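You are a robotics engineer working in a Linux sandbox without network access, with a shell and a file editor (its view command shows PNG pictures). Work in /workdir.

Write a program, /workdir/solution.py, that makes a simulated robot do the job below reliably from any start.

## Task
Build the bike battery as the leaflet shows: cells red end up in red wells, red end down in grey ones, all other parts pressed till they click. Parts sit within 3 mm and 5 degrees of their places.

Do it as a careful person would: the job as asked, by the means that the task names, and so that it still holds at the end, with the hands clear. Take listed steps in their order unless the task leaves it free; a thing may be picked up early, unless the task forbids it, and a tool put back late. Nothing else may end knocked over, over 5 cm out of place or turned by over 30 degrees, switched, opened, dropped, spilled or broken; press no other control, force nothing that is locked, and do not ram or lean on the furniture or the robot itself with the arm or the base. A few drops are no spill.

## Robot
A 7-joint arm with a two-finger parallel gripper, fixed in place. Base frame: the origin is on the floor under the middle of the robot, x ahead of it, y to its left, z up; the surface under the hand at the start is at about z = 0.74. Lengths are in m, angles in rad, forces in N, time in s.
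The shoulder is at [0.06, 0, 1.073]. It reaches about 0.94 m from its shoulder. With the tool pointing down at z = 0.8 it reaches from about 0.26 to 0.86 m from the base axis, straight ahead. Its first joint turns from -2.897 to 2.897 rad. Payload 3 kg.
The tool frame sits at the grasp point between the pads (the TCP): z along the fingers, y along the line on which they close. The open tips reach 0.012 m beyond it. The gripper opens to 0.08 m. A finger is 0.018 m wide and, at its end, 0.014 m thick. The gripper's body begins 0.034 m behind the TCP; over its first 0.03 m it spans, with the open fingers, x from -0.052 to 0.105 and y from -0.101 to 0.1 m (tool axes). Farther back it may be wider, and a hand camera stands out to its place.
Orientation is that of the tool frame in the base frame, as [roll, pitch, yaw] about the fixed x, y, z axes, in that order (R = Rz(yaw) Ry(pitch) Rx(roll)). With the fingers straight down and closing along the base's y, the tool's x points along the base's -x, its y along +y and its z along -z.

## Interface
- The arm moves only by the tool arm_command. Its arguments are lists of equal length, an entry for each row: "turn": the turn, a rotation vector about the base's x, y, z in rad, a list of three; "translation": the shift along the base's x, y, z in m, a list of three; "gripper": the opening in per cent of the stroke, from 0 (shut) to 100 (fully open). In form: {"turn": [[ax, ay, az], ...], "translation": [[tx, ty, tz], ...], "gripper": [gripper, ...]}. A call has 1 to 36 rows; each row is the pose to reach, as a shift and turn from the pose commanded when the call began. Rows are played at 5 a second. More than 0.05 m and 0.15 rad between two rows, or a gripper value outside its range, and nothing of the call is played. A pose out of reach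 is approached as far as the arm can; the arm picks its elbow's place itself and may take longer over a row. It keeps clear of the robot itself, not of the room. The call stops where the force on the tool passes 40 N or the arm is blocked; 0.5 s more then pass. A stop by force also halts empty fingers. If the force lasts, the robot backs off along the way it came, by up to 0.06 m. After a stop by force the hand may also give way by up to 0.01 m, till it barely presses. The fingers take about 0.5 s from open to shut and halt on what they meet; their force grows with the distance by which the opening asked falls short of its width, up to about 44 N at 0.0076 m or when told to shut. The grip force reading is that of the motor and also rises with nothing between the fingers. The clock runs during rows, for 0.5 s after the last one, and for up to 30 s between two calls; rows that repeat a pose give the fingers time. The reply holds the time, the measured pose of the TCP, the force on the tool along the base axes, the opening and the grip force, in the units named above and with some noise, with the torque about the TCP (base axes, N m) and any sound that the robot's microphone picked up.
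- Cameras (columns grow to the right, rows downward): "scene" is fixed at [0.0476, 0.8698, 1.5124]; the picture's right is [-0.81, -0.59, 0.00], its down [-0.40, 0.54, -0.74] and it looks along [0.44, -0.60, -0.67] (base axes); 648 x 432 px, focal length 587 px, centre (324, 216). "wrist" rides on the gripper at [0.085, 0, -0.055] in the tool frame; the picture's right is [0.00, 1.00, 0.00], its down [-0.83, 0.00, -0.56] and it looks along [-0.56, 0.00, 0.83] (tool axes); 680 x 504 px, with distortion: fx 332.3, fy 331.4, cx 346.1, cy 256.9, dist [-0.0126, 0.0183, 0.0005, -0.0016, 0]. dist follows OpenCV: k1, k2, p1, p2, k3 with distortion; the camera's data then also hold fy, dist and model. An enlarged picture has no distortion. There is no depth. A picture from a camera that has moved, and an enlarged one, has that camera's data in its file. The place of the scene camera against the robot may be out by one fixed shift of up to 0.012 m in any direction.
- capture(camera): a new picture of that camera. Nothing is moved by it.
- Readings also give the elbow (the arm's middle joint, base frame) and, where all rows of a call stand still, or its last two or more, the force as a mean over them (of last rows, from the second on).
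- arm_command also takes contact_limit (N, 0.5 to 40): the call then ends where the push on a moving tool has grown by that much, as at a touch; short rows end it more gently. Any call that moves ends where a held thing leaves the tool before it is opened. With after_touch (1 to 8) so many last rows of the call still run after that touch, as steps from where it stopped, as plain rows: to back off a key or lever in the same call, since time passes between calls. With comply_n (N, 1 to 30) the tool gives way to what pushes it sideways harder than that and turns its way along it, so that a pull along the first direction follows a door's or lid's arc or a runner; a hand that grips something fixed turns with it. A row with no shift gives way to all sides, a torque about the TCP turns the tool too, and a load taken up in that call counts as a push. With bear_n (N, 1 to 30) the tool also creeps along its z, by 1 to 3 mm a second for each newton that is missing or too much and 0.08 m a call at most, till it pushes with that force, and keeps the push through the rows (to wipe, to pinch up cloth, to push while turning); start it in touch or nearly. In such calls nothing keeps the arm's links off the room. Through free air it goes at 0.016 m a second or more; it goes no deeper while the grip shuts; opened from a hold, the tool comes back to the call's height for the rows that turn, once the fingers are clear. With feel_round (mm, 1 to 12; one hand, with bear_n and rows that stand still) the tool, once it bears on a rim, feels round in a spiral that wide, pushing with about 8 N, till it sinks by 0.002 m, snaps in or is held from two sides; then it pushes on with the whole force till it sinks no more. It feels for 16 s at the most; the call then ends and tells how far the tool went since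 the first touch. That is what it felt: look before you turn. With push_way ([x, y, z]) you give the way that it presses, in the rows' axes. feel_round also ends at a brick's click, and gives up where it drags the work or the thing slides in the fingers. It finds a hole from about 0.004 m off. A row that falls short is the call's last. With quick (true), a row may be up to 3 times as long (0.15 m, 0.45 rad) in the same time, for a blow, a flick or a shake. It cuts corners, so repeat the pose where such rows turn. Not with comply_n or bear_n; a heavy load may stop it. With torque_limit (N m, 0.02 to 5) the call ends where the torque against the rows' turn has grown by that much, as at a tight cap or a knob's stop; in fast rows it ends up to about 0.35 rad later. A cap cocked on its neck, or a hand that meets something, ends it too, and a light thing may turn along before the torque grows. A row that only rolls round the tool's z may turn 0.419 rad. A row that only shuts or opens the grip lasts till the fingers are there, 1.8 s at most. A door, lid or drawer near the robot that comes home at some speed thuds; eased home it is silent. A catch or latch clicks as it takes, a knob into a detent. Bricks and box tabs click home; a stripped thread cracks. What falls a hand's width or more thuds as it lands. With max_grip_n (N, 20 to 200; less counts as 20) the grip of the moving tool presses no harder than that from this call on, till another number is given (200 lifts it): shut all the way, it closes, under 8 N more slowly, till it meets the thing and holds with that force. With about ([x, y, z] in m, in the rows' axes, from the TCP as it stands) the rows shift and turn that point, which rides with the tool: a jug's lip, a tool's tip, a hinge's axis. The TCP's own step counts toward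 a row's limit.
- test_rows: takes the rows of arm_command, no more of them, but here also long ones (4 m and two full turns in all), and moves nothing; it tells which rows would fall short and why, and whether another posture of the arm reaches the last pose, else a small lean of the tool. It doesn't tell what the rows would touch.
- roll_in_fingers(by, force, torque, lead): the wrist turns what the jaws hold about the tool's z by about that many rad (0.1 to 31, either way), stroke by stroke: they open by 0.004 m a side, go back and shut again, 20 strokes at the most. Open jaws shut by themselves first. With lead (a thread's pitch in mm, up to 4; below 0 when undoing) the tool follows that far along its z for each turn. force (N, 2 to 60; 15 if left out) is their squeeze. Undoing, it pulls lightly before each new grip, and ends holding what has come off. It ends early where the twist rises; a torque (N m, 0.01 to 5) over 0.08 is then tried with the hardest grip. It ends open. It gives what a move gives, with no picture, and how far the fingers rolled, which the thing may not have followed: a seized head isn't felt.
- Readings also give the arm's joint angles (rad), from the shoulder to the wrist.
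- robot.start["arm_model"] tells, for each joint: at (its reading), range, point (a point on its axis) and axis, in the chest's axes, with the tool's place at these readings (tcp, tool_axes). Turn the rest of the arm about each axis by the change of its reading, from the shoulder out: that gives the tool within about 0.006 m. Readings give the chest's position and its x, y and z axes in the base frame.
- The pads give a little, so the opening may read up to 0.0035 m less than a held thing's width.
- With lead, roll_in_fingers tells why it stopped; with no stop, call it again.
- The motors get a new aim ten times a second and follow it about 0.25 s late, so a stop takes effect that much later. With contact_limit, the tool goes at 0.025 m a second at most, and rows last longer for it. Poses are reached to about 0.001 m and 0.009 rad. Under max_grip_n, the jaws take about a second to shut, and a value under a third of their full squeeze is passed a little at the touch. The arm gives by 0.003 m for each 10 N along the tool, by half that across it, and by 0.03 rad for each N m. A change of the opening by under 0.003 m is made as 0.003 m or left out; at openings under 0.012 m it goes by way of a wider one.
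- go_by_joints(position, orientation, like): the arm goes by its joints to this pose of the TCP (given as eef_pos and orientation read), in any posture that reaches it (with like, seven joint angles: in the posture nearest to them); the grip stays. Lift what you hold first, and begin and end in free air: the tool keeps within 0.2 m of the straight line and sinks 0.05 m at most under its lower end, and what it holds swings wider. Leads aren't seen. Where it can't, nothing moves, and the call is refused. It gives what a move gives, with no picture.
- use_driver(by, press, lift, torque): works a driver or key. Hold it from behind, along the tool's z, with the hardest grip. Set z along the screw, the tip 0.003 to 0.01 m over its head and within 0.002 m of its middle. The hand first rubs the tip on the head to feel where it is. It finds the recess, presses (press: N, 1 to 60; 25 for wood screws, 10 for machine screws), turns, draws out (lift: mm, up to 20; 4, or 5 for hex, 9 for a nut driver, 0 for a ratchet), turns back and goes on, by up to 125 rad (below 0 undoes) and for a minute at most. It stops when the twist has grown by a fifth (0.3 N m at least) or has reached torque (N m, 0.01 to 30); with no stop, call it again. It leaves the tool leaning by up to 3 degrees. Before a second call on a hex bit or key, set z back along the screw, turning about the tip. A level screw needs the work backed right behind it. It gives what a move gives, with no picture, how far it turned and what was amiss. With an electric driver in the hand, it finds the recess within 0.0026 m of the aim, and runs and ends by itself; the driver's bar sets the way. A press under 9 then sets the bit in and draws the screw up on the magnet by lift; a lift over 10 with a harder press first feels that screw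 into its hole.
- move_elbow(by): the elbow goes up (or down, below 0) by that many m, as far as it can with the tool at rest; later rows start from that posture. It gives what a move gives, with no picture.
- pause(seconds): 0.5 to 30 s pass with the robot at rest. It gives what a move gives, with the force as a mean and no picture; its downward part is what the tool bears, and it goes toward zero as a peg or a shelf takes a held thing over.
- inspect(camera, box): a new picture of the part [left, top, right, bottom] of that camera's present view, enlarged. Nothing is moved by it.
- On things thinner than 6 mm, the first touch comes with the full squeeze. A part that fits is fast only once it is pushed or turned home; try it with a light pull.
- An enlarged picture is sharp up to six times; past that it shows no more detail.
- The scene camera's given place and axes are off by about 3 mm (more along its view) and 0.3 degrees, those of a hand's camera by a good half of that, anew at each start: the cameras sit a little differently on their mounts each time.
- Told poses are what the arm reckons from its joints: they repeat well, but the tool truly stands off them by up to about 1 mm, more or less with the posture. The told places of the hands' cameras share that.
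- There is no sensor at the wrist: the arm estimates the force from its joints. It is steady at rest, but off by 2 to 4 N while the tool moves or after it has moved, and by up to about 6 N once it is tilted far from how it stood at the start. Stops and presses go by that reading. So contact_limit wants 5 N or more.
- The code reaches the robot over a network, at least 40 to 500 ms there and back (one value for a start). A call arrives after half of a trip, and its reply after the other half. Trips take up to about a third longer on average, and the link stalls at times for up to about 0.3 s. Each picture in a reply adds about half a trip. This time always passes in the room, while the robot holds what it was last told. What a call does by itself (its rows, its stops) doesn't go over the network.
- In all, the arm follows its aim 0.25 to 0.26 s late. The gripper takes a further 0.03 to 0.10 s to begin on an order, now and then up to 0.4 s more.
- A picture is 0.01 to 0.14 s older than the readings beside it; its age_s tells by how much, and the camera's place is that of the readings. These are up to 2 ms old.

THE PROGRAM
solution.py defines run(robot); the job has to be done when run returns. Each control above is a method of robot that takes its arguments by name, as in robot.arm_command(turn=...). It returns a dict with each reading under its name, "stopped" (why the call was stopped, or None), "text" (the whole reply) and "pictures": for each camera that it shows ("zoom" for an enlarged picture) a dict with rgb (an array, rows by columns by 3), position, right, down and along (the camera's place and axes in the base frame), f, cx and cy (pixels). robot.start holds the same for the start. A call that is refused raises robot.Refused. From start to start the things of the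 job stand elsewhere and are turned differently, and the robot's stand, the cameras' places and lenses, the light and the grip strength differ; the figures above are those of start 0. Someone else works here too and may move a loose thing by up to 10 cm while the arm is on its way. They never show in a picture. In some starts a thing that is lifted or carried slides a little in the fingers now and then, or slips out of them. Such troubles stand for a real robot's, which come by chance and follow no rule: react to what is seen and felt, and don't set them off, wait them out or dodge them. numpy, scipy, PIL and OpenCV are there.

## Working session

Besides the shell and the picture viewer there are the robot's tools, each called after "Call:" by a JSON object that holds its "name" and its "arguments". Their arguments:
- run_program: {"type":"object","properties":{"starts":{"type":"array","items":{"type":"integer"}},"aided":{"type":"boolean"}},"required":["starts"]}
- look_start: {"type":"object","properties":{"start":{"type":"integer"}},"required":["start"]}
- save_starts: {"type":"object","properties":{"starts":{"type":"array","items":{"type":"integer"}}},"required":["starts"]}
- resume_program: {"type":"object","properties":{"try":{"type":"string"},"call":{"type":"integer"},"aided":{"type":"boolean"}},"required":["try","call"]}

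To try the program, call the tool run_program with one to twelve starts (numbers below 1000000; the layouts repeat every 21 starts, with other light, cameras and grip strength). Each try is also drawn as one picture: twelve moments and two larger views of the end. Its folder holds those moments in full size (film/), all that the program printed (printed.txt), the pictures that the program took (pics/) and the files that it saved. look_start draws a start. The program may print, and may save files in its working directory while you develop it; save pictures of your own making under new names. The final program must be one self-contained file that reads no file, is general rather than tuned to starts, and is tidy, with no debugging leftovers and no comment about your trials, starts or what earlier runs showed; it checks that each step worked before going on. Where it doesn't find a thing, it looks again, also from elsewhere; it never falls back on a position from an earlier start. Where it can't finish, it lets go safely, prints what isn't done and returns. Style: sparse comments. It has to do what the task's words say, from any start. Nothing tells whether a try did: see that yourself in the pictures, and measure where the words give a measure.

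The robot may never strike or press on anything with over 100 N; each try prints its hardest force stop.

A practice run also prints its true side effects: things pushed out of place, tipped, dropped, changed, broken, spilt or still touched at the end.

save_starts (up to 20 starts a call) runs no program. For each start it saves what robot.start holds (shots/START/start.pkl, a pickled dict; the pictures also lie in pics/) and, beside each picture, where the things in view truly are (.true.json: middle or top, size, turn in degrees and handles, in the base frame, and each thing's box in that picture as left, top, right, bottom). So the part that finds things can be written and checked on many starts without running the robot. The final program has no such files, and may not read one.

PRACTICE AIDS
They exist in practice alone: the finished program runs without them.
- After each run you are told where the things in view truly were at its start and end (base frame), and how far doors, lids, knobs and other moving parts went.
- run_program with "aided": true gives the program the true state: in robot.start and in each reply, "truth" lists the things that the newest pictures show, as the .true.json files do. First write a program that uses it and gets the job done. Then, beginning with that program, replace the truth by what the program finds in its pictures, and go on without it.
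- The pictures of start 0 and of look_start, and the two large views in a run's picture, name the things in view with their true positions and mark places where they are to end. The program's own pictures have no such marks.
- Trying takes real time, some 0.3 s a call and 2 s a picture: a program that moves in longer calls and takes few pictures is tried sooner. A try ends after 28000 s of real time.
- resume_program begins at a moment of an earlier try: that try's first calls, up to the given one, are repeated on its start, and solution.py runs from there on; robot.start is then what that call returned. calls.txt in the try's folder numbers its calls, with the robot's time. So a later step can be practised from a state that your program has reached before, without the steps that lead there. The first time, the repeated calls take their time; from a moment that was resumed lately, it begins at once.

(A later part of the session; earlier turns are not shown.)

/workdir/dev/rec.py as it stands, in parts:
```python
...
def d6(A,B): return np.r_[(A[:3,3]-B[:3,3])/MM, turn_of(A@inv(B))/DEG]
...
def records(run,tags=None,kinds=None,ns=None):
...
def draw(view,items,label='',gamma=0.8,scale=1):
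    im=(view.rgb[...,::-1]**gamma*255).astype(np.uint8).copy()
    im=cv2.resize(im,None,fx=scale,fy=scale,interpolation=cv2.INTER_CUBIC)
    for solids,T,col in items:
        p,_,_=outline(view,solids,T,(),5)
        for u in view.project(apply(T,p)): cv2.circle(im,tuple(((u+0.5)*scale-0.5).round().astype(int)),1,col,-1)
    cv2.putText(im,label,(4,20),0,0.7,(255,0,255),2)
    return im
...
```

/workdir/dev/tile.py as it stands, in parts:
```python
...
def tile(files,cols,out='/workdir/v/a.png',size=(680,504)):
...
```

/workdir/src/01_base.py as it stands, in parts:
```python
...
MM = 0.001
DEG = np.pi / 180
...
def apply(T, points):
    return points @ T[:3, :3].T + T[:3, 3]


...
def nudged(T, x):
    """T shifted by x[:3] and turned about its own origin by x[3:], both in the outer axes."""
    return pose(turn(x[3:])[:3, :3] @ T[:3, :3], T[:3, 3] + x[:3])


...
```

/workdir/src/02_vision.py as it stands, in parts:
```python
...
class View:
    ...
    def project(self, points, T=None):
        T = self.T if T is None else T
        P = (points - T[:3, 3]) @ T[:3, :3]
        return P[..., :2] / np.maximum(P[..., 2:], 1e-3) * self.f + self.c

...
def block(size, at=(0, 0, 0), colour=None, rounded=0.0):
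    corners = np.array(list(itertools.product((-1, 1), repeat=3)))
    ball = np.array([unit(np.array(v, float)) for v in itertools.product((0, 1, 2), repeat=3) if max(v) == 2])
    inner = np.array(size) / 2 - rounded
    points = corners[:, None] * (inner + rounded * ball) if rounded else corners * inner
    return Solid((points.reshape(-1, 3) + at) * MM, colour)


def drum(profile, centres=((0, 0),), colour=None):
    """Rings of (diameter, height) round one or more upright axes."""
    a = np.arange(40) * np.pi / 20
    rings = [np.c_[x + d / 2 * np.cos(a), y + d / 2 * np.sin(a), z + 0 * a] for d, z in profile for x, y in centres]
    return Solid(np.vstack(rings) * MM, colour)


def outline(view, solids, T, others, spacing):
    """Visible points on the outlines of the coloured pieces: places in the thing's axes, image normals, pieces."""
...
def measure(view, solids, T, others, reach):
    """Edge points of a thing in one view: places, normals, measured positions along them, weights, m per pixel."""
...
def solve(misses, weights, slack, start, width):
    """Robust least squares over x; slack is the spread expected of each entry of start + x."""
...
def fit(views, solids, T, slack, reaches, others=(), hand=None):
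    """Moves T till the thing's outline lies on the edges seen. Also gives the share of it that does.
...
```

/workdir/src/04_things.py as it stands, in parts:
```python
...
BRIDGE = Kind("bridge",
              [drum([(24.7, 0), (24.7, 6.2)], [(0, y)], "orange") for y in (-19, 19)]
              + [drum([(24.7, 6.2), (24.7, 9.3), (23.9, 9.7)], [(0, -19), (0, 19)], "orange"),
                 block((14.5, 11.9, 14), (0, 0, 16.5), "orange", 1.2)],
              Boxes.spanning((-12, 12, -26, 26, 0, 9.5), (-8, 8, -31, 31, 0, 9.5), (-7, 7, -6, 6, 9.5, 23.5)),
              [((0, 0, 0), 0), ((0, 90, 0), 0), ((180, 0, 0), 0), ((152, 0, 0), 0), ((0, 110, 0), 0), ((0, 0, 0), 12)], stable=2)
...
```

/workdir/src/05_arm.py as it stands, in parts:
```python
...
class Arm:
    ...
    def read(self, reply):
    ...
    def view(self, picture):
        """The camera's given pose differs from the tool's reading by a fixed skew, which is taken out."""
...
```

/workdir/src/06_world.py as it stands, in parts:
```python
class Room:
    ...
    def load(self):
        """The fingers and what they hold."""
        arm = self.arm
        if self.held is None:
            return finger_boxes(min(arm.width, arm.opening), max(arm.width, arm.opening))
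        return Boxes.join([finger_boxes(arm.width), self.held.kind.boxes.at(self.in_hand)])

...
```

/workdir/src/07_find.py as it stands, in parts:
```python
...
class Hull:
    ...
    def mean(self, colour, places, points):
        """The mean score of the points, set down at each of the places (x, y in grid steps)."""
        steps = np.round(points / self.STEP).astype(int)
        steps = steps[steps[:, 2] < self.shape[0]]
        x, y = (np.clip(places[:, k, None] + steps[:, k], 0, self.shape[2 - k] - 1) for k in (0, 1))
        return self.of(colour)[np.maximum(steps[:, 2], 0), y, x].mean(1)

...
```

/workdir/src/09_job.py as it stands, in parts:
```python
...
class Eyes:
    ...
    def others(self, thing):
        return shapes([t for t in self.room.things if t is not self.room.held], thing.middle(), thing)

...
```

Call:
{"name": "run_program", "arguments": {"starts": [1,3,4,5,8,9]}}

```text
start 1: the program ran to its end; ended at 943 s after 595 calls; force stops 2, the hardest at 48 N; side effects: none; picture: runs/014_start1/film.png
truly, at the start (base frame, m): battery cell middle [0.553, 0.599, 0.772], turned 93.0 degrees; battery cell middle [0.63, 0.611, 0.772], turned -87.0 degrees; battery cell middle [0.536, 0.471, 0.776], turned -17.0 degrees; battery cell middle [0.584, 0.47, 0.776], turned 20.0 degrees; battery cell middle [0.388, 0.344, 0.772], turned 96.0 degrees; battery cell middle [0.583, 0.422, 0.776], turned 94.0 degrees; battery cell middle [0.534, 0.375, 0.776], turned 131.0 degrees; battery cell middle [0.582, 0.374, 0.776], turned 168.0 degrees; battery cell middle [0.46, 0.17, 0.772], turned 175.0 degrees; battery cell middle [0.581, 0.326, 0.776], turned -118.0 degrees; cell bridge middle [0.72, 0.078, 0.751], turned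 128.0 degrees; cell bridge middle [0.755, -0.134, 0.751], turned 165.0 degrees; cell bridge middle [0.415, 0.036, 0.751], turned -98.0 degrees; cell bridge middle [0.441, -0.196, 0.751], turned -176.0 degrees; cell bridge middle [0.475, -0.331, 0.751], turned 19.0 degrees; control board middle [0.582, -0.126, 0.776], turned -117.0 degrees
truly, at the end (base frame, m): plug-in fuse middle [0.54, 0.027, 0.772], turned -90.0 degrees; battery hood middle [0.539, 0.13, 0.808], turned 91.0 degrees; battery base middle [0.539, 0.13, 0.762], turned -90.0 degrees; parts holder middle [0.569, -0.153, 0.751], turned -117.0 degrees; cell holder middle [0.559, 0.423, 0.752], turned -91.0 degrees; leaflet middle [0.868, 0.126, 0.873], turned -91.0 degrees
Setback: the fuse is not where it was.
Setback: the socket cap did not click.
  [569] slide 0.35 0.64 [-2.66 -0.11 -1.23  0.02 -2.15  0.12]
    [578] arm_command {'bear_n': 10, 'feel_round': 4, 'push_way': [0, 0, -1]} at [ -0.07 -11.63 119.27] F [ 0.8 -0.4  0.9] w 11.8 
  [579] felt [ 0.26  0.17  3.96  1.37 -0.1  -0.18] [ 1.2 -0.1 -0.2]
  [587] felt [-0.63 -0.6   3.47  0.58 -0.    0.43] [-1.  -0.3  1.5]
END 19

start 3: the program ran to its end; ended at 678 s after 410 calls; force stops 0; side effects: none; picture: runs/014_start3/film.png
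truly, at the start (base frame, m): battery cell middle [0.444, 0.502, 0.772], turned -29.0 degrees; battery cell middle [0.558, 0.621, 0.772], turned 89.0 degrees; battery cell middle [0.564, 0.49, 0.776], turned -12.0 degrees; battery cell middle [0.612, 0.493, 0.776], turned 25.0 degrees; battery cell middle [0.482, 0.39, 0.772], turned 35.0 degrees; battery cell middle [0.615, 0.446, 0.776], turned 99.0 degrees; battery cell middle [0.571, 0.394, 0.776], turned 136.0 degrees; battery cell middle [0.789, 0.401, 0.772], turned -151.0 degrees; battery cell middle [0.447, 0.159, 0.772], turned -86.0 degrees; battery cell middle [0.622, 0.35, 0.776], turned -113.0 degrees; cell bridge middle [0.716, 0.098, 0.751], turned -164.0 degrees; cell bridge middle [0.692, -0.229, 0.751], turned 17.0 degrees; cell bridge middle [0.695, -0.319, 0.751], turned 21.0 degrees; cell bridge middle [0.76, -0.219, 0.751], turned 140.0 degrees; cell bridge middle [0.54, -0.172, 0.751], turned 107.0 degrees; control board middle [0.691, -0.046, 0.776], turned -65.0 degrees
truly, at the end (base frame, m): battery cell middle [0.572, 0.143, 0.786], turned 64.0 degrees; battery cell middle [0.61, 0.169, 0.786], turned -89.0 degrees; battery cell middle [0.572, 0.17, 0.786], turned -75.0 degrees; battery cell middle [0.61, 0.195, 0.786], turned -44.0 degrees; battery cell middle [0.61, 0.117, 0.786], turned 114.0 degrees; battery cell middle [0.61, 0.143, 0.786], turned -32.0 degrees; battery cell middle [0.572, 0.117, 0.786], turned 135.0 degrees; battery cell middle [0.571, 0.195, 0.786], turned 90.0 degrees; battery cell middle [0.61, 0.091, 0.786], turned 2.0 degrees; cell bridge middle [0.591, 0.091, 0.825], turned 90.0 degrees; cell bridge middle [0.692, -0.229, 0.751], turned 17.0 degrees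; cell bridge middle [0.695, -0.319, 0.751], turned 21.0 degrees; cell bridge middle [0.76, -0.219, 0.751], turned 140.0 degrees; cell bridge middle [0.541, -0.172, 0.751], turned 108.0 degrees; control board middle [0.691, -0.046, 0.776], turned -65.0 degrees; plug-in fuse middle [0.498, -0.075, 0.744], turned -167.0 degrees
Setback: the bridge was not gripped.
Setback: the bridge was not gripped.
Setback: the bridge was not gripped.
Setback: the bridge was not gripped.
Setback: the bridge was not gripped.
<run_path>.Trouble: the bridge was not gripped
END 11

start 4: the program ran to its end; ended at 831 s after 568 calls; force stops 2, the hardest at 51 N; side effects: none; picture: runs/014_start4/film.png
truly, at the start (base frame, m): battery cell middle [0.439, 0.616, 0.772], turned -25.0 degrees; battery cell middle [0.692, 0.632, 0.772], turned 51.0 degrees; battery cell middle [0.439, 0.511, 0.776], turned -48.0 degrees; battery cell middle [0.48, 0.485, 0.776], turned -11.0 degrees; battery cell middle [0.414, 0.47, 0.776], turned 26.0 degrees; battery cell middle [0.454, 0.444, 0.776], turned 63.0 degrees; battery cell middle [0.388, 0.43, 0.776], turned 100.0 degrees; battery cell middle [0.428, 0.404, 0.776], turned 137.0 degrees; battery cell middle [0.367, 0.242, 0.772], turned 119.0 degrees; battery cell middle [0.403, 0.363, 0.776], turned -149.0 degrees; cell bridge middle [0.371, -0.276, 0.751], turned 140.0 degrees; cell bridge middle [0.361, 0.077, 0.751], turned 119.0 degrees; cell bridge middle [0.45, -0.112, 0.751], turned 130.0 degrees; cell bridge middle [0.676, -0.242, 0.751], turned 21.0 degrees; cell bridge middle [0.403, -0.014, 0.751], turned 98.0 degrees; control board middle [0.592, -0.025, 0.776], turned -54.0 degrees
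truly, at the end (base frame, m): plug-in fuse middle [0.491, 0.077, 0.773], turned -90.0 degrees; battery hood middle [0.49, 0.18, 0.808], turned 90.0 degrees; battery base middle [0.49, 0.18, 0.762], turned -90.0 degrees; parts holder middle [0.61, -0.049, 0.751], turned -54.0 degrees; cell holder middle [0.434, 0.457, 0.752], turned -122.0 degrees; leaflet middle [0.85, 0.167, 0.873], turned -96.0 degrees
    [378] arm_command {'bear_n': 10, 'feel_round': 4, 'push_way': [0, 0, -1]} at [  0.07 -78.33  67.49] F [-0.9 -1.4  1.9] w 49.1 
  [379] felt [ 0.18  0.34 -0.78  0.12  0.07 -0.28] [-2.1 -1.6  7.1]
  [423] stranger False
Setback: something has been moved.
Setback: the socket cap did not click.
END 19

start 5: the program ran to its end; ended at 573 s after 376 calls; force stops 0; side effects: none; picture: runs/014_start5/film.png
truly, at the start (base frame, m): battery cell middle [0.446, 0.547, 0.772], turned 69.0 degrees; battery cell middle [0.635, 0.474, 0.772], turned -84.0 degrees; battery cell middle [0.526, 0.428, 0.776], turned -16.0 degrees; battery cell middle [0.574, 0.428, 0.776], turned 21.0 degrees; battery cell middle [0.404, 0.311, 0.772], turned -70.0 degrees; battery cell middle [0.574, 0.38, 0.776], turned 95.0 degrees; battery cell middle [0.526, 0.332, 0.776], turned 132.0 degrees; battery cell middle [0.574, 0.332, 0.776], turned 169.0 degrees; battery cell middle [0.665, 0.139, 0.772], turned 41.0 degrees; battery cell middle [0.574, 0.284, 0.776], turned -117.0 degrees; cell bridge middle [0.439, -0.167, 0.751], turned 137.0 degrees; cell bridge middle [0.633, 0.015, 0.751], turned -101.0 degrees; cell bridge middle [0.405, 0.035, 0.751], turned 60.0 degrees; cell bridge middle [0.453, -0.367, 0.751], turned 153.0 degrees; cell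 bridge middle [0.604, -0.348, 0.751], turned 3.0 degrees; control board middle [0.664, -0.088, 0.776], turned -83.0 degrees
truly, at the end (base frame, m): battery cell middle [0.52, 0.145, 0.786], turned -158.0 degrees; battery cell middle [0.558, 0.12, 0.786], turned -146.0 degrees; battery cell middle [0.52, 0.12, 0.786], turned 34.0 degrees; battery cell middle [0.558, 0.145, 0.786], turned -115.0 degrees; battery cell middle [0.521, 0.093, 0.786], turned -133.0 degrees; battery cell middle [0.559, 0.093, 0.786], turned -33.0 degrees; battery cell middle [0.52, 0.067, 0.786], turned 18.0 degrees; battery cell middle [0.558, 0.067, 0.786], turned 36.0 degrees; battery cell middle [0.52, 0.041, 0.786], turned -158.0 degrees; battery cell middle [0.559, 0.041, 0.786], turned -27.0 degrees; cell bridge middle [0.439, -0.167, 0.751], turned 137.0 degrees; cell bridge middle [0.632, 0.013, 0.751], turned -101.0 degrees; cell bridge middle [0.405, 0.035, 0.751], turned 60.0 degrees; cell bridge middle [0.453, -0.367, 0.751], turned 153.0 degrees; cell bridge middle [0.604, -0.348, 0.751], turned 3.0 degrees; control board middle [0.664, -0.088, 0.776], turned -83.0 degrees
Setback: the bridge was not gripped.
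Setback: the bridge was not gripped.
Setback: the bridge was not gripped.
Setback: the bridge was not gripped.
Setback: the bridge was not gripped.
<run_path>.Trouble: the bridge was not gripped
END 10

start 8: the program ran to its end; ended at 737 s after 504 calls; force stops 2, the hardest at 50 N; side effects: none; picture: runs/014_start8/film.png
truly, at the start (base frame, m): battery cell middle [0.052, 0.754, 0.772], turned -114.0 degrees; battery cell middle [0.131, 0.844, 0.772], turned -82.0 degrees; battery cell middle [0.175, 0.71, 0.776], turned 29.0 degrees; battery cell middle [0.209, 0.744, 0.776], turned 66.0 degrees; battery cell middle [0.115, 0.632, 0.772], turned -101.0 degrees; battery cell middle [0.243, 0.71, 0.776], turned 140.0 degrees; battery cell middle [0.243, 0.642, 0.776], turned 177.0 degrees; battery cell middle [0.277, 0.676, 0.776], turned -146.0 degrees; battery cell middle [0.278, 0.492, 0.749], turned 139.0 degrees; battery cell middle [0.311, 0.642, 0.776], turned -72.0 degrees; cell bridge middle [0.279, 0.436, 0.751], turned 107.0 degrees; cell bridge middle [0.617, 0.26, 0.751], turned -121.0 degrees; cell bridge middle [0.55, 0.193, 0.751], turned -163.0 degrees; cell bridge middle [0.579, 0.337, 0.751], turned 99.0 degrees; cell bridge middle [0.695, 0.23, 0.751], turned 149.0 degrees; control board middle [0.647, 0.404, 0.776], turned -40.0 degrees
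truly, at the end (base frame, m): plug-in fuse middle [0.504, 0.401, 0.772], turned -45.0 degrees; socket cap middle [0.359, 0.547, 0.763], turned 67.0 degrees; battery hood middle [0.431, 0.474, 0.808], turned 135.0 degrees; battery base middle [0.431, 0.474, 0.762], turned -45.0 degrees; parts holder middle [0.67, 0.384, 0.751], turned -40.0 degrees; cell holder middle [0.226, 0.693, 0.752], turned -45.0 degrees; leaflet middle [0.758, 0.646, 0.873], turned -56.0 degrees

END 19

start 9: the program ran to its end; ended at 764 s after 490 calls; force stops 0; side effects: none; picture: runs/014_start9/film.png
truly, at the start (base frame, m): battery cell middle [0.045, 0.524, 0.772], turned 30.0 degrees; battery cell middle [0.194, 0.76, 0.772], turned 146.0 degrees; battery cell middle [0.093, 0.63, 0.776], turned 30.0 degrees; battery cell middle [0.126, 0.665, 0.776], turned 67.0 degrees; battery cell middle [0.127, 0.597, 0.776], turned 104.0 degrees; battery cell middle [0.161, 0.632, 0.776], turned 141.0 degrees; battery cell middle [0.162, 0.564, 0.776], turned 178.0 degrees; battery cell middle [0.195, 0.599, 0.776], turned -145.0 degrees; battery cell middle [0.236, 0.409, 0.772], turned 73.0 degrees; battery cell middle [0.23, 0.565, 0.776], turned -71.0 degrees; cell bridge middle [0.571, 0.018, 0.751], turned 127.0 degrees; cell bridge middle [0.335, 0.265, 0.751], turned -109.0 degrees; cell bridge middle [0.547, 0.448, 0.751], turned 137.0 degrees; cell bridge middle [0.573, 0.144, 0.751], turned -24.0 degrees; cell bridge middle [0.669, 0.264, 0.751], turned 178.0 degrees; control board middle [0.587, 0.402, 0.776], turned -44.0 degrees
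truly, at the end (base frame, m): plug-in fuse middle [0.434, 0.33, 0.772], turned -45.0 degrees; battery hood middle [0.361, 0.402, 0.808], turned 135.0 degrees; battery base middle [0.361, 0.402, 0.762], turned -45.0 degrees; parts holder middle [0.608, 0.381, 0.751], turned -44.0 degrees; cell holder middle [0.144, 0.615, 0.752], turned -44.0 degrees; leaflet middle [0.651, 0.62, 0.873], turned -38.0 degrees
  [378] stranger False
Setback: something has been moved.
  [399] stranger True
    [459] arm_command {'bear_n': 10, 'feel_round': 4, 'push_way': [0, 0, -1]} at [-0.6  91.68 29.43] F [-2.3  1.   1. ] w 19.2 | t
  [460] felt [ 0.21 -0.16  0.37  0.59  0.22 -0.15] [-2.7  0.9  1.1]
END 19
```

```bash
cd /workdir; for s in 3 5; do echo == $s; grep -n -B7 -m2 "not gripped" runs/014_start$s/log.txt | cut -c1-170; done; for s in 1 4 8 9; do echo == $s; sed -n '/PLAN the socket cap/,/PLAN the cover/p' runs/014_start$s/log.txt | grep -v -E "wide|close|go_by|touch row" | cut -c1-190 | head -48; done
```

```text
== 3
118-    [274] arm_command {} at [  0.71 -51.11  97.55] F [-3.6 -1.  16.5] w 10.9 | heard: snap
119-  [274] press 0.3172161256499466 [-3.61 -1.1  16.18] 1
120-  [275] seated [ 0.39 -0.08  0.32 -0.13 -0.12  0.14] [ 0.  -1.3  3.1]
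121-[277] t=416 PLAN a bridge 4.5 w14 t15o8>t15o8 home=False from [ -50.22 -313.72    0.  ]
122-  [279] wide bridge moved [ 0.47  0.44 -0.02  0.    0.    0.05] share 1.00 like 1.00
123-  [281] close bridge moved [-0.46 -0.22 -0.09  0.    0.   -0.03] share 1.00 like 1.00
124-  [286] grip 16.9 43.1
125:Setback: the bridge was not gripped.
126-    [295] go_by_joints {} at [-118.81 -139.88  359.65] F [ 0.3 -0.6  1.5] w 80.0 | 
127-[307] t=464 PLAN a bridge 4.6 w14 t15o8>t15o8 home=False from [ -49.73 -313.64    0.  ]
128-  [310] wide bridge moved [ 0.48  0.31 -0.01  0.    0.   -0.04] share 1.00 like 1.00
129-  [312] close bridge moved [-0.02 -0.29 -0.04  0.    0.   -0.11] share 1.00 like 1.00
130-  [317] grip 16.9 43.4
131:Setback: the bridge was not gripped.
== 5
95-  [235] case [-0.29  0.31  0.08  0.    0.   -0.  ] share 0.55
96-    [239] arm_command {'contact_limit': 7} at [18.59 52.54 73.25] F [ 0.7 -0.7 -0.8] w 17.5 | stopped in row 12: touch row's line, as far along as the tool got
97-  [239] touch [-0.22  0.37  0.74  0.13  0.36  0.25] [ 0.7 -0.7 -0.8]
98-[241] t=346 PLAN a bridge 2.6 w14 t0o8>t0o8 home=True from [ 93.39 -77.42   0.  ]
99-  [243] wide bridge moved [-0.26 -0.16  0.01  0.    0.   -0.05] share 0.97 like 0.78
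100-  [245] close bridge moved [0.21 0.12 0.03 0.   0.   0.16] share 1.00 like 0.92
101-  [250] grip 18.8 35.6
102:Setback: the bridge was not gripped.
103-    [260] go_by_joints {} at [-117.91 -139.67  359.75] F [-1.6 -0.2  0.4] w 80.0 | 
104-[272] t=389 PLAN a bridge 1.4 w14 t0o8>t0o8 home=True from [ 93.16 -77.41   0.  ]
105-  [274] wide bridge moved [-0.08 -0.15  0.02  0.    0.    0.05] share 0.95 like 0.86
106-  [276] close bridge moved [ 0.09 -0.02  0.02  0.    0.    0.05] share 1.00 like 0.91
107-  [281] grip 17.0 35.7
108:Setback: the bridge was not gripped.
== 1
[435] t=655 PLAN the socket cap 1.1 w20 t23o8>t23o8 home=True from [ 249.74 -344.2     0.  ]
  [444] grip 17.8 9.6
  [446] hand moved [-0.28  0.3   0.19 -0.03 -0.1  -0.01] share 0.76 like 0.85
  [450] hand moved [ 0.01 -0.07  0.04  0.   -0.    0.  ] share 0.95 like 1.00
  [451] case [-0.2  -0.5   0.34  0.    0.    0.  ] share 0.84
  [455] touch [ 0.25 -0.07  2.15  0.17 -0.22 -0.18] [-1.9 -0.2  1.8]
  [456] press 2.0508741035276694 [-3.34 -1.07  8.18] 0
  [457] press 1.9508741035276804 [-3.76 -1.01 12.72] 0
  [458] press 1.8508741035276914 [-5.68 -2.07 18.  ] 0
  [459] press 1.4508741035277355 [-4.52 -2.88 24.02] 0
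    [460] arm_command {} at [ 0.04 92.97 29.07] F [-0.8  0.1  2.6] w 19.6 | stops so far: 1, the hardest at 40 N stopped in row 2: the force on the tool passed its limit at 40 N (the reading
    [461] arm_command {} at [ 0.14 92.97 29.07] F [-0.7  0.4  1.2] w 19.2 | stops so far: 1, the hardest at 40 N
  [461] seated [ 0.35  1.03 -0.05  0.57 -0.11  0.35] [-0.72  0.33  1.58]
    [462] arm_command {} at [ 0.14 92.97 29.07] F [-0.4  0.4  1.2] w 35.5 | stops so far: 1, the hardest at 40 N
    [463] arm_command {} at [  0.75 109.97  71.07] F [-0.5  1.2  0.1] w 35.5 | stops so far: 1, the hardest at 40 N
    [464] arm_command {} at [ 0.53 91.17 68.47] F [-2.2  1.6 -0.9] w 0.0 | stops so far: 1, the hardest at 40 N
    [465] arm_command {} at [ 0.63 90.97 68.77] F [-2.   1.5 -1. ] w 0.0 | stops so far: 1, the hardest at 40 N
    [466] arm_command {} at [-0.17 91.37 70.07] F [-1.9  1.5 -1. ] w 0.0 | stops so far: 1, the hardest at 40 N
    [468] arm_command {} at [ 0.33 91.37 47.07] F [-2.9  1.6  7.6] w 0.0 | stops so far: 1, the hardest at 40 N
  [468] press 2.936917753170179 [-3.03  1.56  6.97] 0
    [469] arm_command {} at [ 0.54 91.97 46.87] F [-4.1  1.8 11.7] w 0.0 | stops so far: 1, the hardest at 40 N
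  [469] press 2.736917753170201 [-4.1   1.64 11.7 ] 0
    [470] arm_command {} at [ 0.44 92.97 46.17] F [-5.4  0.8 15.8] w 0.0 | stops so far: 1, the hardest at 40 N
  [470] press 2.036917753170167 [-5.35  0.76 15.51] 0
    [471] arm_command {} at [ 0.44 93.17 46.17] F [-5.8 -0.2 21.5] w 0.0 | stops so far: 1, the hardest at 40 N
  [471] press 2.036917753170167 [-6.19 -0.38 21.59] 0
    [472] arm_command {} at [ 0.54 93.27 46.17] F [-6.6 -0.4 28. ] w 0.0 | stops so far: 1, the hardest at 40 N
  [472] press 2.036917753170167 [-6.66 -0.41 27.65] 0
    [473] arm_command {} at [ 0.54 92.77 46.07] F [-6.6 -0.9 32.1] w 0.0 | stops so far: 1, the hardest at 40 N
  [473] press 1.936917753170178 [-6.61 -0.44 32.14] 0
    [474] arm_command {} at [ 1.04 93.77 46.87] F [-2.7  0.5  7. ] w 0.0 | stops so far: 2, the hardest at 48 N stopped in row 2: the force on the tool passed its limit at 48 N (the readings
    [475] arm_command {} at [ 1.24 93.87 46.87] F [-2.7  0.8  5.7] w 0.0 | stops so far: 2, the hardest at 48 N
    [476] arm_command {} at [-0.57 90.17 67.77] F [-1.2  2.3  1. ] w 0.0 | stops so far: 2, the hardest at 48 N
Setback: the socket cap did not click.
    [477] arm_command {} at [  0.13  89.47 133.07] F [-1.2 -1.4 -0.1] w 0.0 | stops so far: 2, the hardest at 48 N
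    [478] arm_command {} at [-117.85  400.39  359.97] F [-0.4  0.8  0.1] w 79.9 | stops so far: 2, the hardest at 48 N
    [480] arm_command {} at [-117.92  139.59  359.87] F [0.6 0.  0.6] w 79.9 | stops so far: 2, the hardest at 48 N
    [482] arm_command {} at [-117.1  -139.91  360.17] F [ 0.7 -1.  -0.8] w 79.9 | stops so far: 2, the hardest at 48 N
    [484] arm_command {} at [-117.37 -399.81  359.67] F [ 1.7 -0.2  0.3] w 79.9 | stops so far: 2, the hardest at 48 N
    [487] arm_command {} at [  50.28 -354.88  341.97] F [-0.8  0.2  1.6] w 79.9 | stops so far: 2, the hardest at 48 N
    [488] arm_command {} at [  77.5  -333.51  339.37] F [-0.1  1.   0.3] w 79.9 | stops so far: 2, the hardest at 48 N
    [490] arm_command {} at [ 39.84 -94.07 338.57] F [0.  1.4 2.7] w 79.9 | stops so far: 2, the hardest at 48 N
    [492] arm_command {} at [ 40.14  93.63 339.27] F [1.5 0.  0.9] w 79.9 | stops so far: 2, the hardest at 48 N
    [494] arm_command {} at [ 76.09 342.19 341.17] F [ 1.1 -0.4  0.9] w 79.9 | stops so far: 2, the hardest at 48 N
[495] t=748 PLAN the socket cap 1.4 w20 t30o8>t30o8 home=True from [ 0.8  90.65 12.  ]
    [496] arm_command {} at [  0.06 114.97 103.97] F [-2.1  1.2 -0.1] w 36.3 | stops so far: 2, the hardest at 48 N
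    [498] arm_command {} at [ -0.24 115.47  65.77] F [-1.3  1.3  0.4] w 36.3 | stops so far: 2, the hardest at 48 N
    [500] arm_command {} at [  1.35 106.77  55.77] F [-1.   1.   0.3] w 36.3 | stops so far: 2, the hardest at 48 N
== 4
[421] t=600 PLAN the socket cap 1.1 w20 t23o8>t23o8 home=True from [145.5  -11.23   0.  ]
  [423] stranger False
Setback: something has been moved.
[442] t=637 PLAN the socket cap 1.2 w20 t23o8>t23o8 home=True from [145.46 -11.46   0.  ]
  [450] grip 16.9 10.3
  [452] hand moved [-0.2   0.01  0.4  -0.   -0.08  0.  ] share 0.94 like 1.00
  [454] hand moved [ 0.14 -0.05  0.29  0.    0.    0.  ] share 0.82 like 0.12
  [455] case [ 0.34 -0.28  0.5   0.    0.   -0.04] share 0.70
  [458] touch [ 0.55  0.38  1.49 -0.06 -0.01  0.34] [-1.7  1.8  1.2]
  [459] press 1.3925102174332542 [-3.73 -0.05  8.89] 0
  [460] press 1.2925102174332652 [-3.5   0.07 13.44] 0
  [461] press 1.1925102174332762 [-4.78 -1.22 18.47] 0
  [462] press -0.4074897825667696 [-4.51 -0.7  22.99] 0
  [463] press -0.4074897825667696 [-3.54 -0.96 27.91] 0
  [464] press -0.5074897825667586 [-5.01 -2.46 33.18] 0
    [465] arm_command {} at [ 1.22 93.77 28.79] F [-4.4 -0.7  8. ] w 19.1 | stops so far: 1, the hardest at 51 N stopped in row 2: the force on the tool passed its limit at 51 N (the reading
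    [466] arm_command {} at [ 1.32 93.77 28.69] F [-3.6 -0.3  7.1] w 19.1 | stops so far: 1, the hardest at 51 N
  [466] seated [ 0.95  1.38 -0.31  0.23 -0.12  0.39] [-3.68 -0.36  7.04]
    [467] arm_command {} at [ 1.22 93.67 28.79] F [-1.1  1.6  1.4] w 36.1 | stops so far: 1, the hardest at 51 N
    [468] arm_command {} at [  1.3  110.77  69.59] F [-0.8  0.9  0.3] w 36.1 | stops so far: 1, the hardest at 51 N
    [469] arm_command {} at [ 0.52 90.87 68.49] F [-0.9  0.2  0.7] w 0.0 | stops so far: 1, the hardest at 51 N
    [470] arm_command {} at [-0.38 91.27 69.49] F [-0.4  0.3  1. ] w 0.0 | stops so far: 1, the hardest at 51 N
    [471] arm_command {} at [ 0.42 90.47 69.29] F [-1.3  1.2  0.9] w 0.0 | stops so far: 1, the hardest at 51 N
    [473] arm_command {} at [ 0.42 91.57 46.69] F [-1.   0.1  6.7] w 0.0 | stops so far: 1, the hardest at 51 N
  [473] press 2.5571420535367455 [-1.1   0.06  6.75] 0
    [474] arm_command {} at [ 0.72 92.77 46.59] F [-1.2  1.2 10.9] w 0.0 | stops so far: 1, the hardest at 51 N
  [474] press 2.4571420535367565 [-1.25  1.1  10.98] 0
    [475] arm_command {} at [ 0.82 93.27 46.09] F [-1.4  0.8 15.2] w 0.0 | stops so far: 1, the hardest at 51 N
  [475] press 1.9571420535368116 [-1.4   0.76 15.24] 0
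    [476] arm_command {} at [ 1.02 93.47 46.09] F [-4.3 -0.3 21.5] w 0.0 | stops so far: 1, the hardest at 51 N
  [476] press 1.9571420535368116 [-4.38 -0.32 21.54] 0
    [477] arm_command {} at [ 0.92 93.67 46.09] F [-3.9 -2.1 28.2] w 0.0 | stops so far: 1, the hardest at 51 N
  [477] press 1.9571420535368116 [-4.   -2.28 28.37] 0
    [478] arm_command {} at [ 0.92 93.67 46.09] F [-5.  -3.5 33.4] w 0.0 | stops so far: 1, the hardest at 51 N
  [478] press 1.9571420535368116 [-5.13 -3.62 33.4 ] 0
    [479] arm_command {} at [ 1.42 94.77 46.59] F [-2.5  1.1  6.8] w 0.0 | stops so far: 2, the hardest at 51 N stopped in row 2: the force on the tool passed its limit at 49 N (the readings
    [480] arm_command {} at [ 1.52 94.87 46.59] F [-1.8  1.4  4.9] w 0.1 | stops so far: 2, the hardest at 51 N
    [481] arm_command {} at [-0.28 89.27 67.39] F [-0.9  0.7  0.3] w 0.0 | stops so far: 2, the hardest at 51 N
Setback: the socket cap did not click.
    [482] arm_command {} at [  0.02  90.07 133.89] F [-0.5  1.1 -0.4] w 0.0 | stops so far: 2, the hardest at 51 N
    [483] arm_command {} at [-118.16  400.76  360.99] F [ 0.1 -1.6  1.1] w 80.0 | stops so far: 2, the hardest at 51 N
    [485] arm_command {} at [-118.12  140.26  360.09] F [-1.4  0.1  0.1] w 80.0 | stops so far: 2, the hardest at 51 N
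    [487] arm_command {} at [-118.17 -139.34  360.79] F [ 0.  -0.4  0.9] w 80.0 | stops so far: 2, the hardest at 51 N
    [490] arm_command {} at [-118.83 -400.24  359.79] F [-0.4  0.4  0.4] w 80.0 | stops so far: 2, the hardest at 51 N
    [492] arm_command {} at [  51.72 -353.58  347.19] F [-0.7  1.   0.6] w 80.0 | stops so far: 2, the hardest at 51 N
    [493] arm_command {} at [  77.91 -333.16  340.09] F [-0.9  0.2  1. ] w 80.0 | stops so far: 2, the hardest at 51 N
    [496] arm_command {} at [ 39.99 -93.99 339.59] F [-0.5  0.9  1.1] w 80.0 | stops so far: 2, the hardest at 51 N
    [498] arm_command {} at [ 40.32  93.71 339.59] F [ 0.6 -1.2  0.8] w 80.0 | stops so far: 2, the hardest at 51 N
== 8
[434] t=639 PLAN the socket cap 1.1 w20 t23o8>t23o8 home=True from [177.15 -19.5    0.  ]
  [443] grip 17.8 9.0
  [445] hand moved [-0.36 -0.04  0.07  0.   -0.11  0.  ] share 0.98 like 1.00
  [448] hand moved [-0.07  0.12 -0.06 -0.01 -0.03 -0.  ] share 0.98 like 1.00
  [449] case [ 0.29 -0.44  0.35  0.    0.   -0.02] share 0.82
  [453] touch [-0.26 -0.04  1.67  0.02  0.03  0.42] [ 0.7 -0.7  1.5]
  [454] press 1.5731046656022345 [ 0.06 -2.51  7.28] 0
  [455] press 1.5731046656022345 [ 0.16 -2.55 11.17] 0
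  [456] press 1.4731046656022455 [-0.44 -4.34 15.54] 0
  [457] press 0.6731046656022226 [-0.35 -4.03 19.11] 0
  [458] press 0.5731046656022336 [ 0.42 -3.22 22.14] 0
  [459] press 0.4731046656022446 [-0.47 -5.85 28.97] 0
  [460] press 0.4731046656022446 [ 0.06 -5.   32.51] 0
    [461] arm_command {} at [ 1.24 93.54 29.33] F [ 1.  -2.6  2.3] w 19.2 | stops so far: 1, the hardest at 50 N stopped in row 2: the force on the tool passed its limit at 50 N (the reading
    [462] arm_command {} at [ 1.31 93.47 29.23] F [ 0.7 -2.9  3.8] w 19.2 | stops so far: 1, the hardest at 50 N
  [462] seated [0.04 1.76 0.57 0.29 0.08 0.48] [ 0.45 -3.3   4.49]
    [463] arm_command {} at [ 1.24 93.4  29.33] F [ 1.4 -1.2  0.1] w 36.3 | stops so far: 1, the hardest at 50 N
    [464] arm_command {} at [  0.41 110.94  69.73] F [ 1.  -0.4  0.1] w 36.3 | stops so far: 1, the hardest at 50 N
    [465] arm_command {} at [-0.11 91.07 67.53] F [0.8 0.3 0.1] w 0.0 | stops so far: 1, the hardest at 50 N
    [466] arm_command {} at [-0.11 91.07 69.63] F [ 0.9  0.6 -0.2] w 0.0 | stops so far: 1, the hardest at 50 N
    [467] arm_command {} at [ 0.03 91.07 69.63] F [0.8 0.7 0. ] w 0.0 | stops so far: 1, the hardest at 50 N
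    [469] arm_command {} at [ 0.31 91.21 47.33] F [-0.2 -0.2  6.1] w 0.0 | stops so far: 1, the hardest at 50 N
  [469] press 3.1945538804766276 [-0.19 -0.42  5.85] 0
    [470] arm_command {} at [ 0.6  91.77 47.13] F [ 0.  -1.8 10.1] w 0.0 | stops so far: 1, the hardest at 50 N
  [470] press 2.9945538804765386 [ 0.05 -1.6   9.89] 0
    [471] arm_command {} at [ 0.81 92.13 46.43] F [-1.7 -1.6 14. ] w 0.0 | stops so far: 1, the hardest at 50 N
  [471] press 2.2945538804766157 [-1.54 -2.1  13.79] 0
    [472] arm_command {} at [ 1.09 92.13 46.33] F [-1.9 -2.9 18.2] w 0.0 | stops so far: 1, the hardest at 50 N
  [472] press 2.1945538804766267 [-2.08 -3.14 18.17] 0
    [473] arm_command {} at [ 1.02 92.2  46.33] F [-0.8 -3.9 23.8] w 0.0 | stops so far: 1, the hardest at 50 N
  [473] press 2.1945538804766267 [-0.9  -4.07 23.87] 0
    [474] arm_command {} at [ 1.16 92.2  46.23] F [-1.3 -5.8 28. ] w 0.0 | stops so far: 1, the hardest at 50 N
  [474] press 2.0945538804766377 [-1.29 -5.8  27.96] 0
    [475] arm_command {} at [ 1.16 92.06 46.23] F [-1.4 -6.1 33.6] w 0.0 | stops so far: 1, the hardest at 50 N
  [475] press 2.0945538804766377 [-1.44 -6.14 33.35] 0
    [476] arm_command {} at [ 2.01 92.62 46.23] F [ 0.4 -1.7  5.6] w 0.4 | heard: snap stops so far: 2, the hardest at 50 N stopped in row 2: the force on the tool passed its limit at 46 N (
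    [477] arm_command {} at [ 2.01 92.62 46.23] F [ 0.4 -1.7  5.7] w 0.4 | stops so far: 2, the hardest at 50 N
    [478] arm_command {} at [-0.18 90.43 68.03] F [ 1.4 -0.5  1. ] w 0.0 | stops so far: 2, the hardest at 50 N
[478] t=700 PLAN the cover 0.0 w12 t0o8>t0o8 home=True from [ -68.22 -295.99    0.  ]
== 9
[439] t=677 PLAN the socket cap 1.1 w20 t23o8>t23o8 home=True from [ 148.86 -401.21    0.  ]
  [449] grip 16.9 9.5
  [451] hand moved [-0.22 -0.11  0.34  0.01 -0.08  0.  ] share 0.90 like 1.00
  [453] hand moved [ 0.11 -0.01  0.24  0.    0.   -0.  ] share 0.95 like 1.00
  [454] case [ 0.12 -0.76  0.32  0.    0.    0.03] share 0.80
  [458] touch [-0.49  0.64  7.17 -0.16 -0.16  0.14] [-1.   0.2  0.9]
    [459] arm_command {'bear_n': 10, 'feel_round': 4, 'push_way': [0, 0, -1]} at [-0.6  91.68 29.43] F [-2.3  1.   1. ] w 19.2 | the tool went since the first touch: [0.0005, -0.001, -0.001]
  [460] felt [ 0.21 -0.16  0.37  0.59  0.22 -0.15] [-2.7  0.9  1.1]
  [461] seated [ 0.21 -0.16  0.37  0.59  0.22 -0.15] [-2.57  1.11  0.56]
[463] t=719 PLAN the cover 0.0 w12 t0o8>t0o8 home=True from [ -85.15 -349.55    0.  ]
```

```bash
cd /workdir; export OMP_NUM_THREADS=1; python - <<'EOF'
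import json,glob
print(json.load(open(glob.glob('/workdir/shots/0/pics/*.true.json')[0]))['things'][0])
EOF
grep -E "feel_round" runs/014_start9/log.txt runs/014_start1/log.txt runs/014_start4/log.txt | cut -c1-400
sed -n '/^\[495\]/,/PLAN the cover/p' runs/014_start1/log.txt | grep -E "touch \[|press|snap|seated|hand|case" | cut -c1-150
cat > dev/tune.py <<'EOF'
exec(open('/workdir/dev/rec.py').read())
def tune(model,p,R,iters=4,reach=1.0,n=None):
    p=np.array(p,float)
    for o in R: o.T0=o.T=o.view.hand@o.eyes.gripped if o.tag=='hand' else o.thing.T; o.oth=o.eyes.others(o.thing)
    for it in range(iters):
        S=model(p); dS=[model(p+0.05*np.eye(len(p))[k]) for k in range(len(p))]
        H=np.eye(len(p))*1.; g=np.zeros(len(p)); sh=[]; re=reach*(2.5 if it==0 else 1.5 if it==1 else 1)
        for o in R:
            o.T,s=fit([o.view],S,o.T0,(.0005,.0005,.0003,.002,.002,.01),np.array([2,1.2,.8,.6])*MM,o.oth); sh.append(s)
            m=measure(o.view,S,o.T,o.oth,re*MM)
            if m is None: continue
            pts,n,pos,w,sc=m
            _,_,piece=outline(o.view,S,o.T,o.oth,max(2.5,0.5*MM/sc))
            def sup(S,T): 
                out=np.zeros(len(pts))
                for k,so in enumerate(S):
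                    if (piece==k).any(): out[piece==k]=(n[piece==k]@o.view.project(apply(T,so.points)).T).max(1)
                return out*sc/MM
            s0=sup(S,o.T); r=s0-pos*sc/MM
            J=np.stack([(sup(d,o.T)-s0)/0.05 for d in dS],1)
            Jp=np.stack([(sup(S,nudged(o.T,np.eye(6)[k]*(MM if k<3 else DEG)*.05))-s0)/.05 for k in range(6)],1)
            w=w/(1+(r/(re/2.5))**2)**2; w*=20/(w.sum()+1)
            P=np.eye(6)*(0.15/0.4)**2; x0=d6(o.T,o.T0)
            Hp=(Jp.T*w)@Jp+P; C=(J.T*w)@Jp
            H+=(J.T*w)@J-C@np.linalg.solve(Hp,C.T); g+=(J.T*w)@r-C@np.linalg.solve(Hp,(Jp.T*w)@r+P@x0)
        p=p-np.linalg.solve(H,g); print(p,np.mean(sh).round(3))
    return p
EOF
cat > /tmp/a.py <<'EOF'
exec(open('/workdir/dev/tune.py').read())
def model(p):
    d,h,kx,ky,kz=p
    return [drum([(d, 0), (d, 6.2)], [(0, y)], "orange") for y in (-19, 19)]+[drum([(d, 6.2), (d, h-.4), (d-.8, h)], [(0, -19), (0, 19)], "orange"), block((kx, ky, kz-9.5), (0, 0, (kz+9.5)/2), "orange", 1.2)]
R=[o for s in (1,3,4,5) for o in list(records(f'014_start{s}',('hand','close'),('bridge',)))[:7]]
p=tune(model,[24.7,9.7,18,11.9,23.5],R)
tile([draw(o.view,[(model(p),o.T,(0,255,0)),(BRIDGE.solids[3:],o.T,(255,0,0))],str(o.n)) for o in (R[0],R[1],R[10],R[-1])],2,size=(680,504))
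EOF
python /tmp/a.py
```

```text
{'name': 'battery cell', 'centre': [0.434, 0.574, 0.772], 'size': [0.018, 0.018, 0.065], 'yaw': -21.0, 'tilt': 0, 'foot_top_z': [0.74, 0.805]}
runs/014_start9/log.txt:    [459] arm_command {'bear_n': 10, 'feel_round': 4, 'push_way': [0, 0, -1]} at [-0.6  91.68 29.43] F [-2.3  1.   1. ] w 19.2 | the tool went since the first touch: [0.0005, -0.001, -0.001] heard: snap stopped in row 3: it sank and bears again, or is held from two sides; the commanded pose is now the measured one
runs/014_start1/log.txt:    [578] arm_command {'bear_n': 10, 'feel_round': 4, 'push_way': [0, 0, -1]} at [ -0.07 -11.63 119.27] F [ 0.8 -0.4  0.9] w 11.8 | the tool went since the first touch: [-0.0006, 0.0009, -0.07] stops so far: 2, the hardest at 48 N stopped in row 3: it sank and bears again, or is held from two sides; the commanded pose is now the measured one
runs/014_start1/log.txt:    [586] arm_command {'bear_n': 10, 'feel_round': 4, 'push_way': [0, 0, -1]} at [ -0.77 -11.63 118.97] F [0.1 0.  6.6] w 11.8 | the tool went since the first touch: [-0.0006, -0.0008, -0.0008] stops so far: 2, the hardest at 48 N
runs/014_start4/log.txt:    [378] arm_command {'bear_n': 10, 'feel_round': 4, 'push_way': [0, 0, -1]} at [  0.07 -78.33  67.49] F [-0.9 -1.4  1.9] w 49.1 | the tool went since the first touch: [-0.0003, 0.0005, -0.0009] heard: snap stopped in row 3: it sank and bears again, or is held from two sides; the commanded pose is now the measured one
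  [506] hand moved [ 0.15 -0.01 -0.1  -0.    0.07 -0.  ] share 0.73 like 0.98
  [508] hand moved [ 0.1  -0.02 -0.08 -0.    0.05 -0.  ] share 0.65 like 0.93
  [509] case [ 0.32  0.03  0.2   0.    0.   -0.03] share 0.82
  [513] touch [ 0.03 -0.19  1.99  0.01  0.04 -0.17] [-0.8  0.4  1.9]
  [514] press 1.8932029197018556 [-1.44 -0.4   7.8 ] 0
  [515] press 1.6932029197018776 [-1.94 -0.52 12.7 ] 0
  [516] press 1.5932029197017776 [-3.6  -1.71 17.99] 0
    [517] arm_command {} at [ 0.74 93.27 29.07] F [-3.1 -2.8 22.2] w 19.6 | heard: snap stops so far: 2, the hardest at 48 N
  [517] press 0.39320291970179877 [-2.81 -2.48 22.75] 1
  [518] seated [ 0.43  0.31  0.39  0.13  0.09 -0.37] [-1.3  0.   3.1]
[24.43 10.22 17.71 11.85 23.02] 0.94
[24.39 10.3  17.61 11.87 23.01] 0.99
[24.4  10.31 17.56 11.87 23.04] 0.989
[24.4  10.31 17.52 11.87 23.06] 0.989
```

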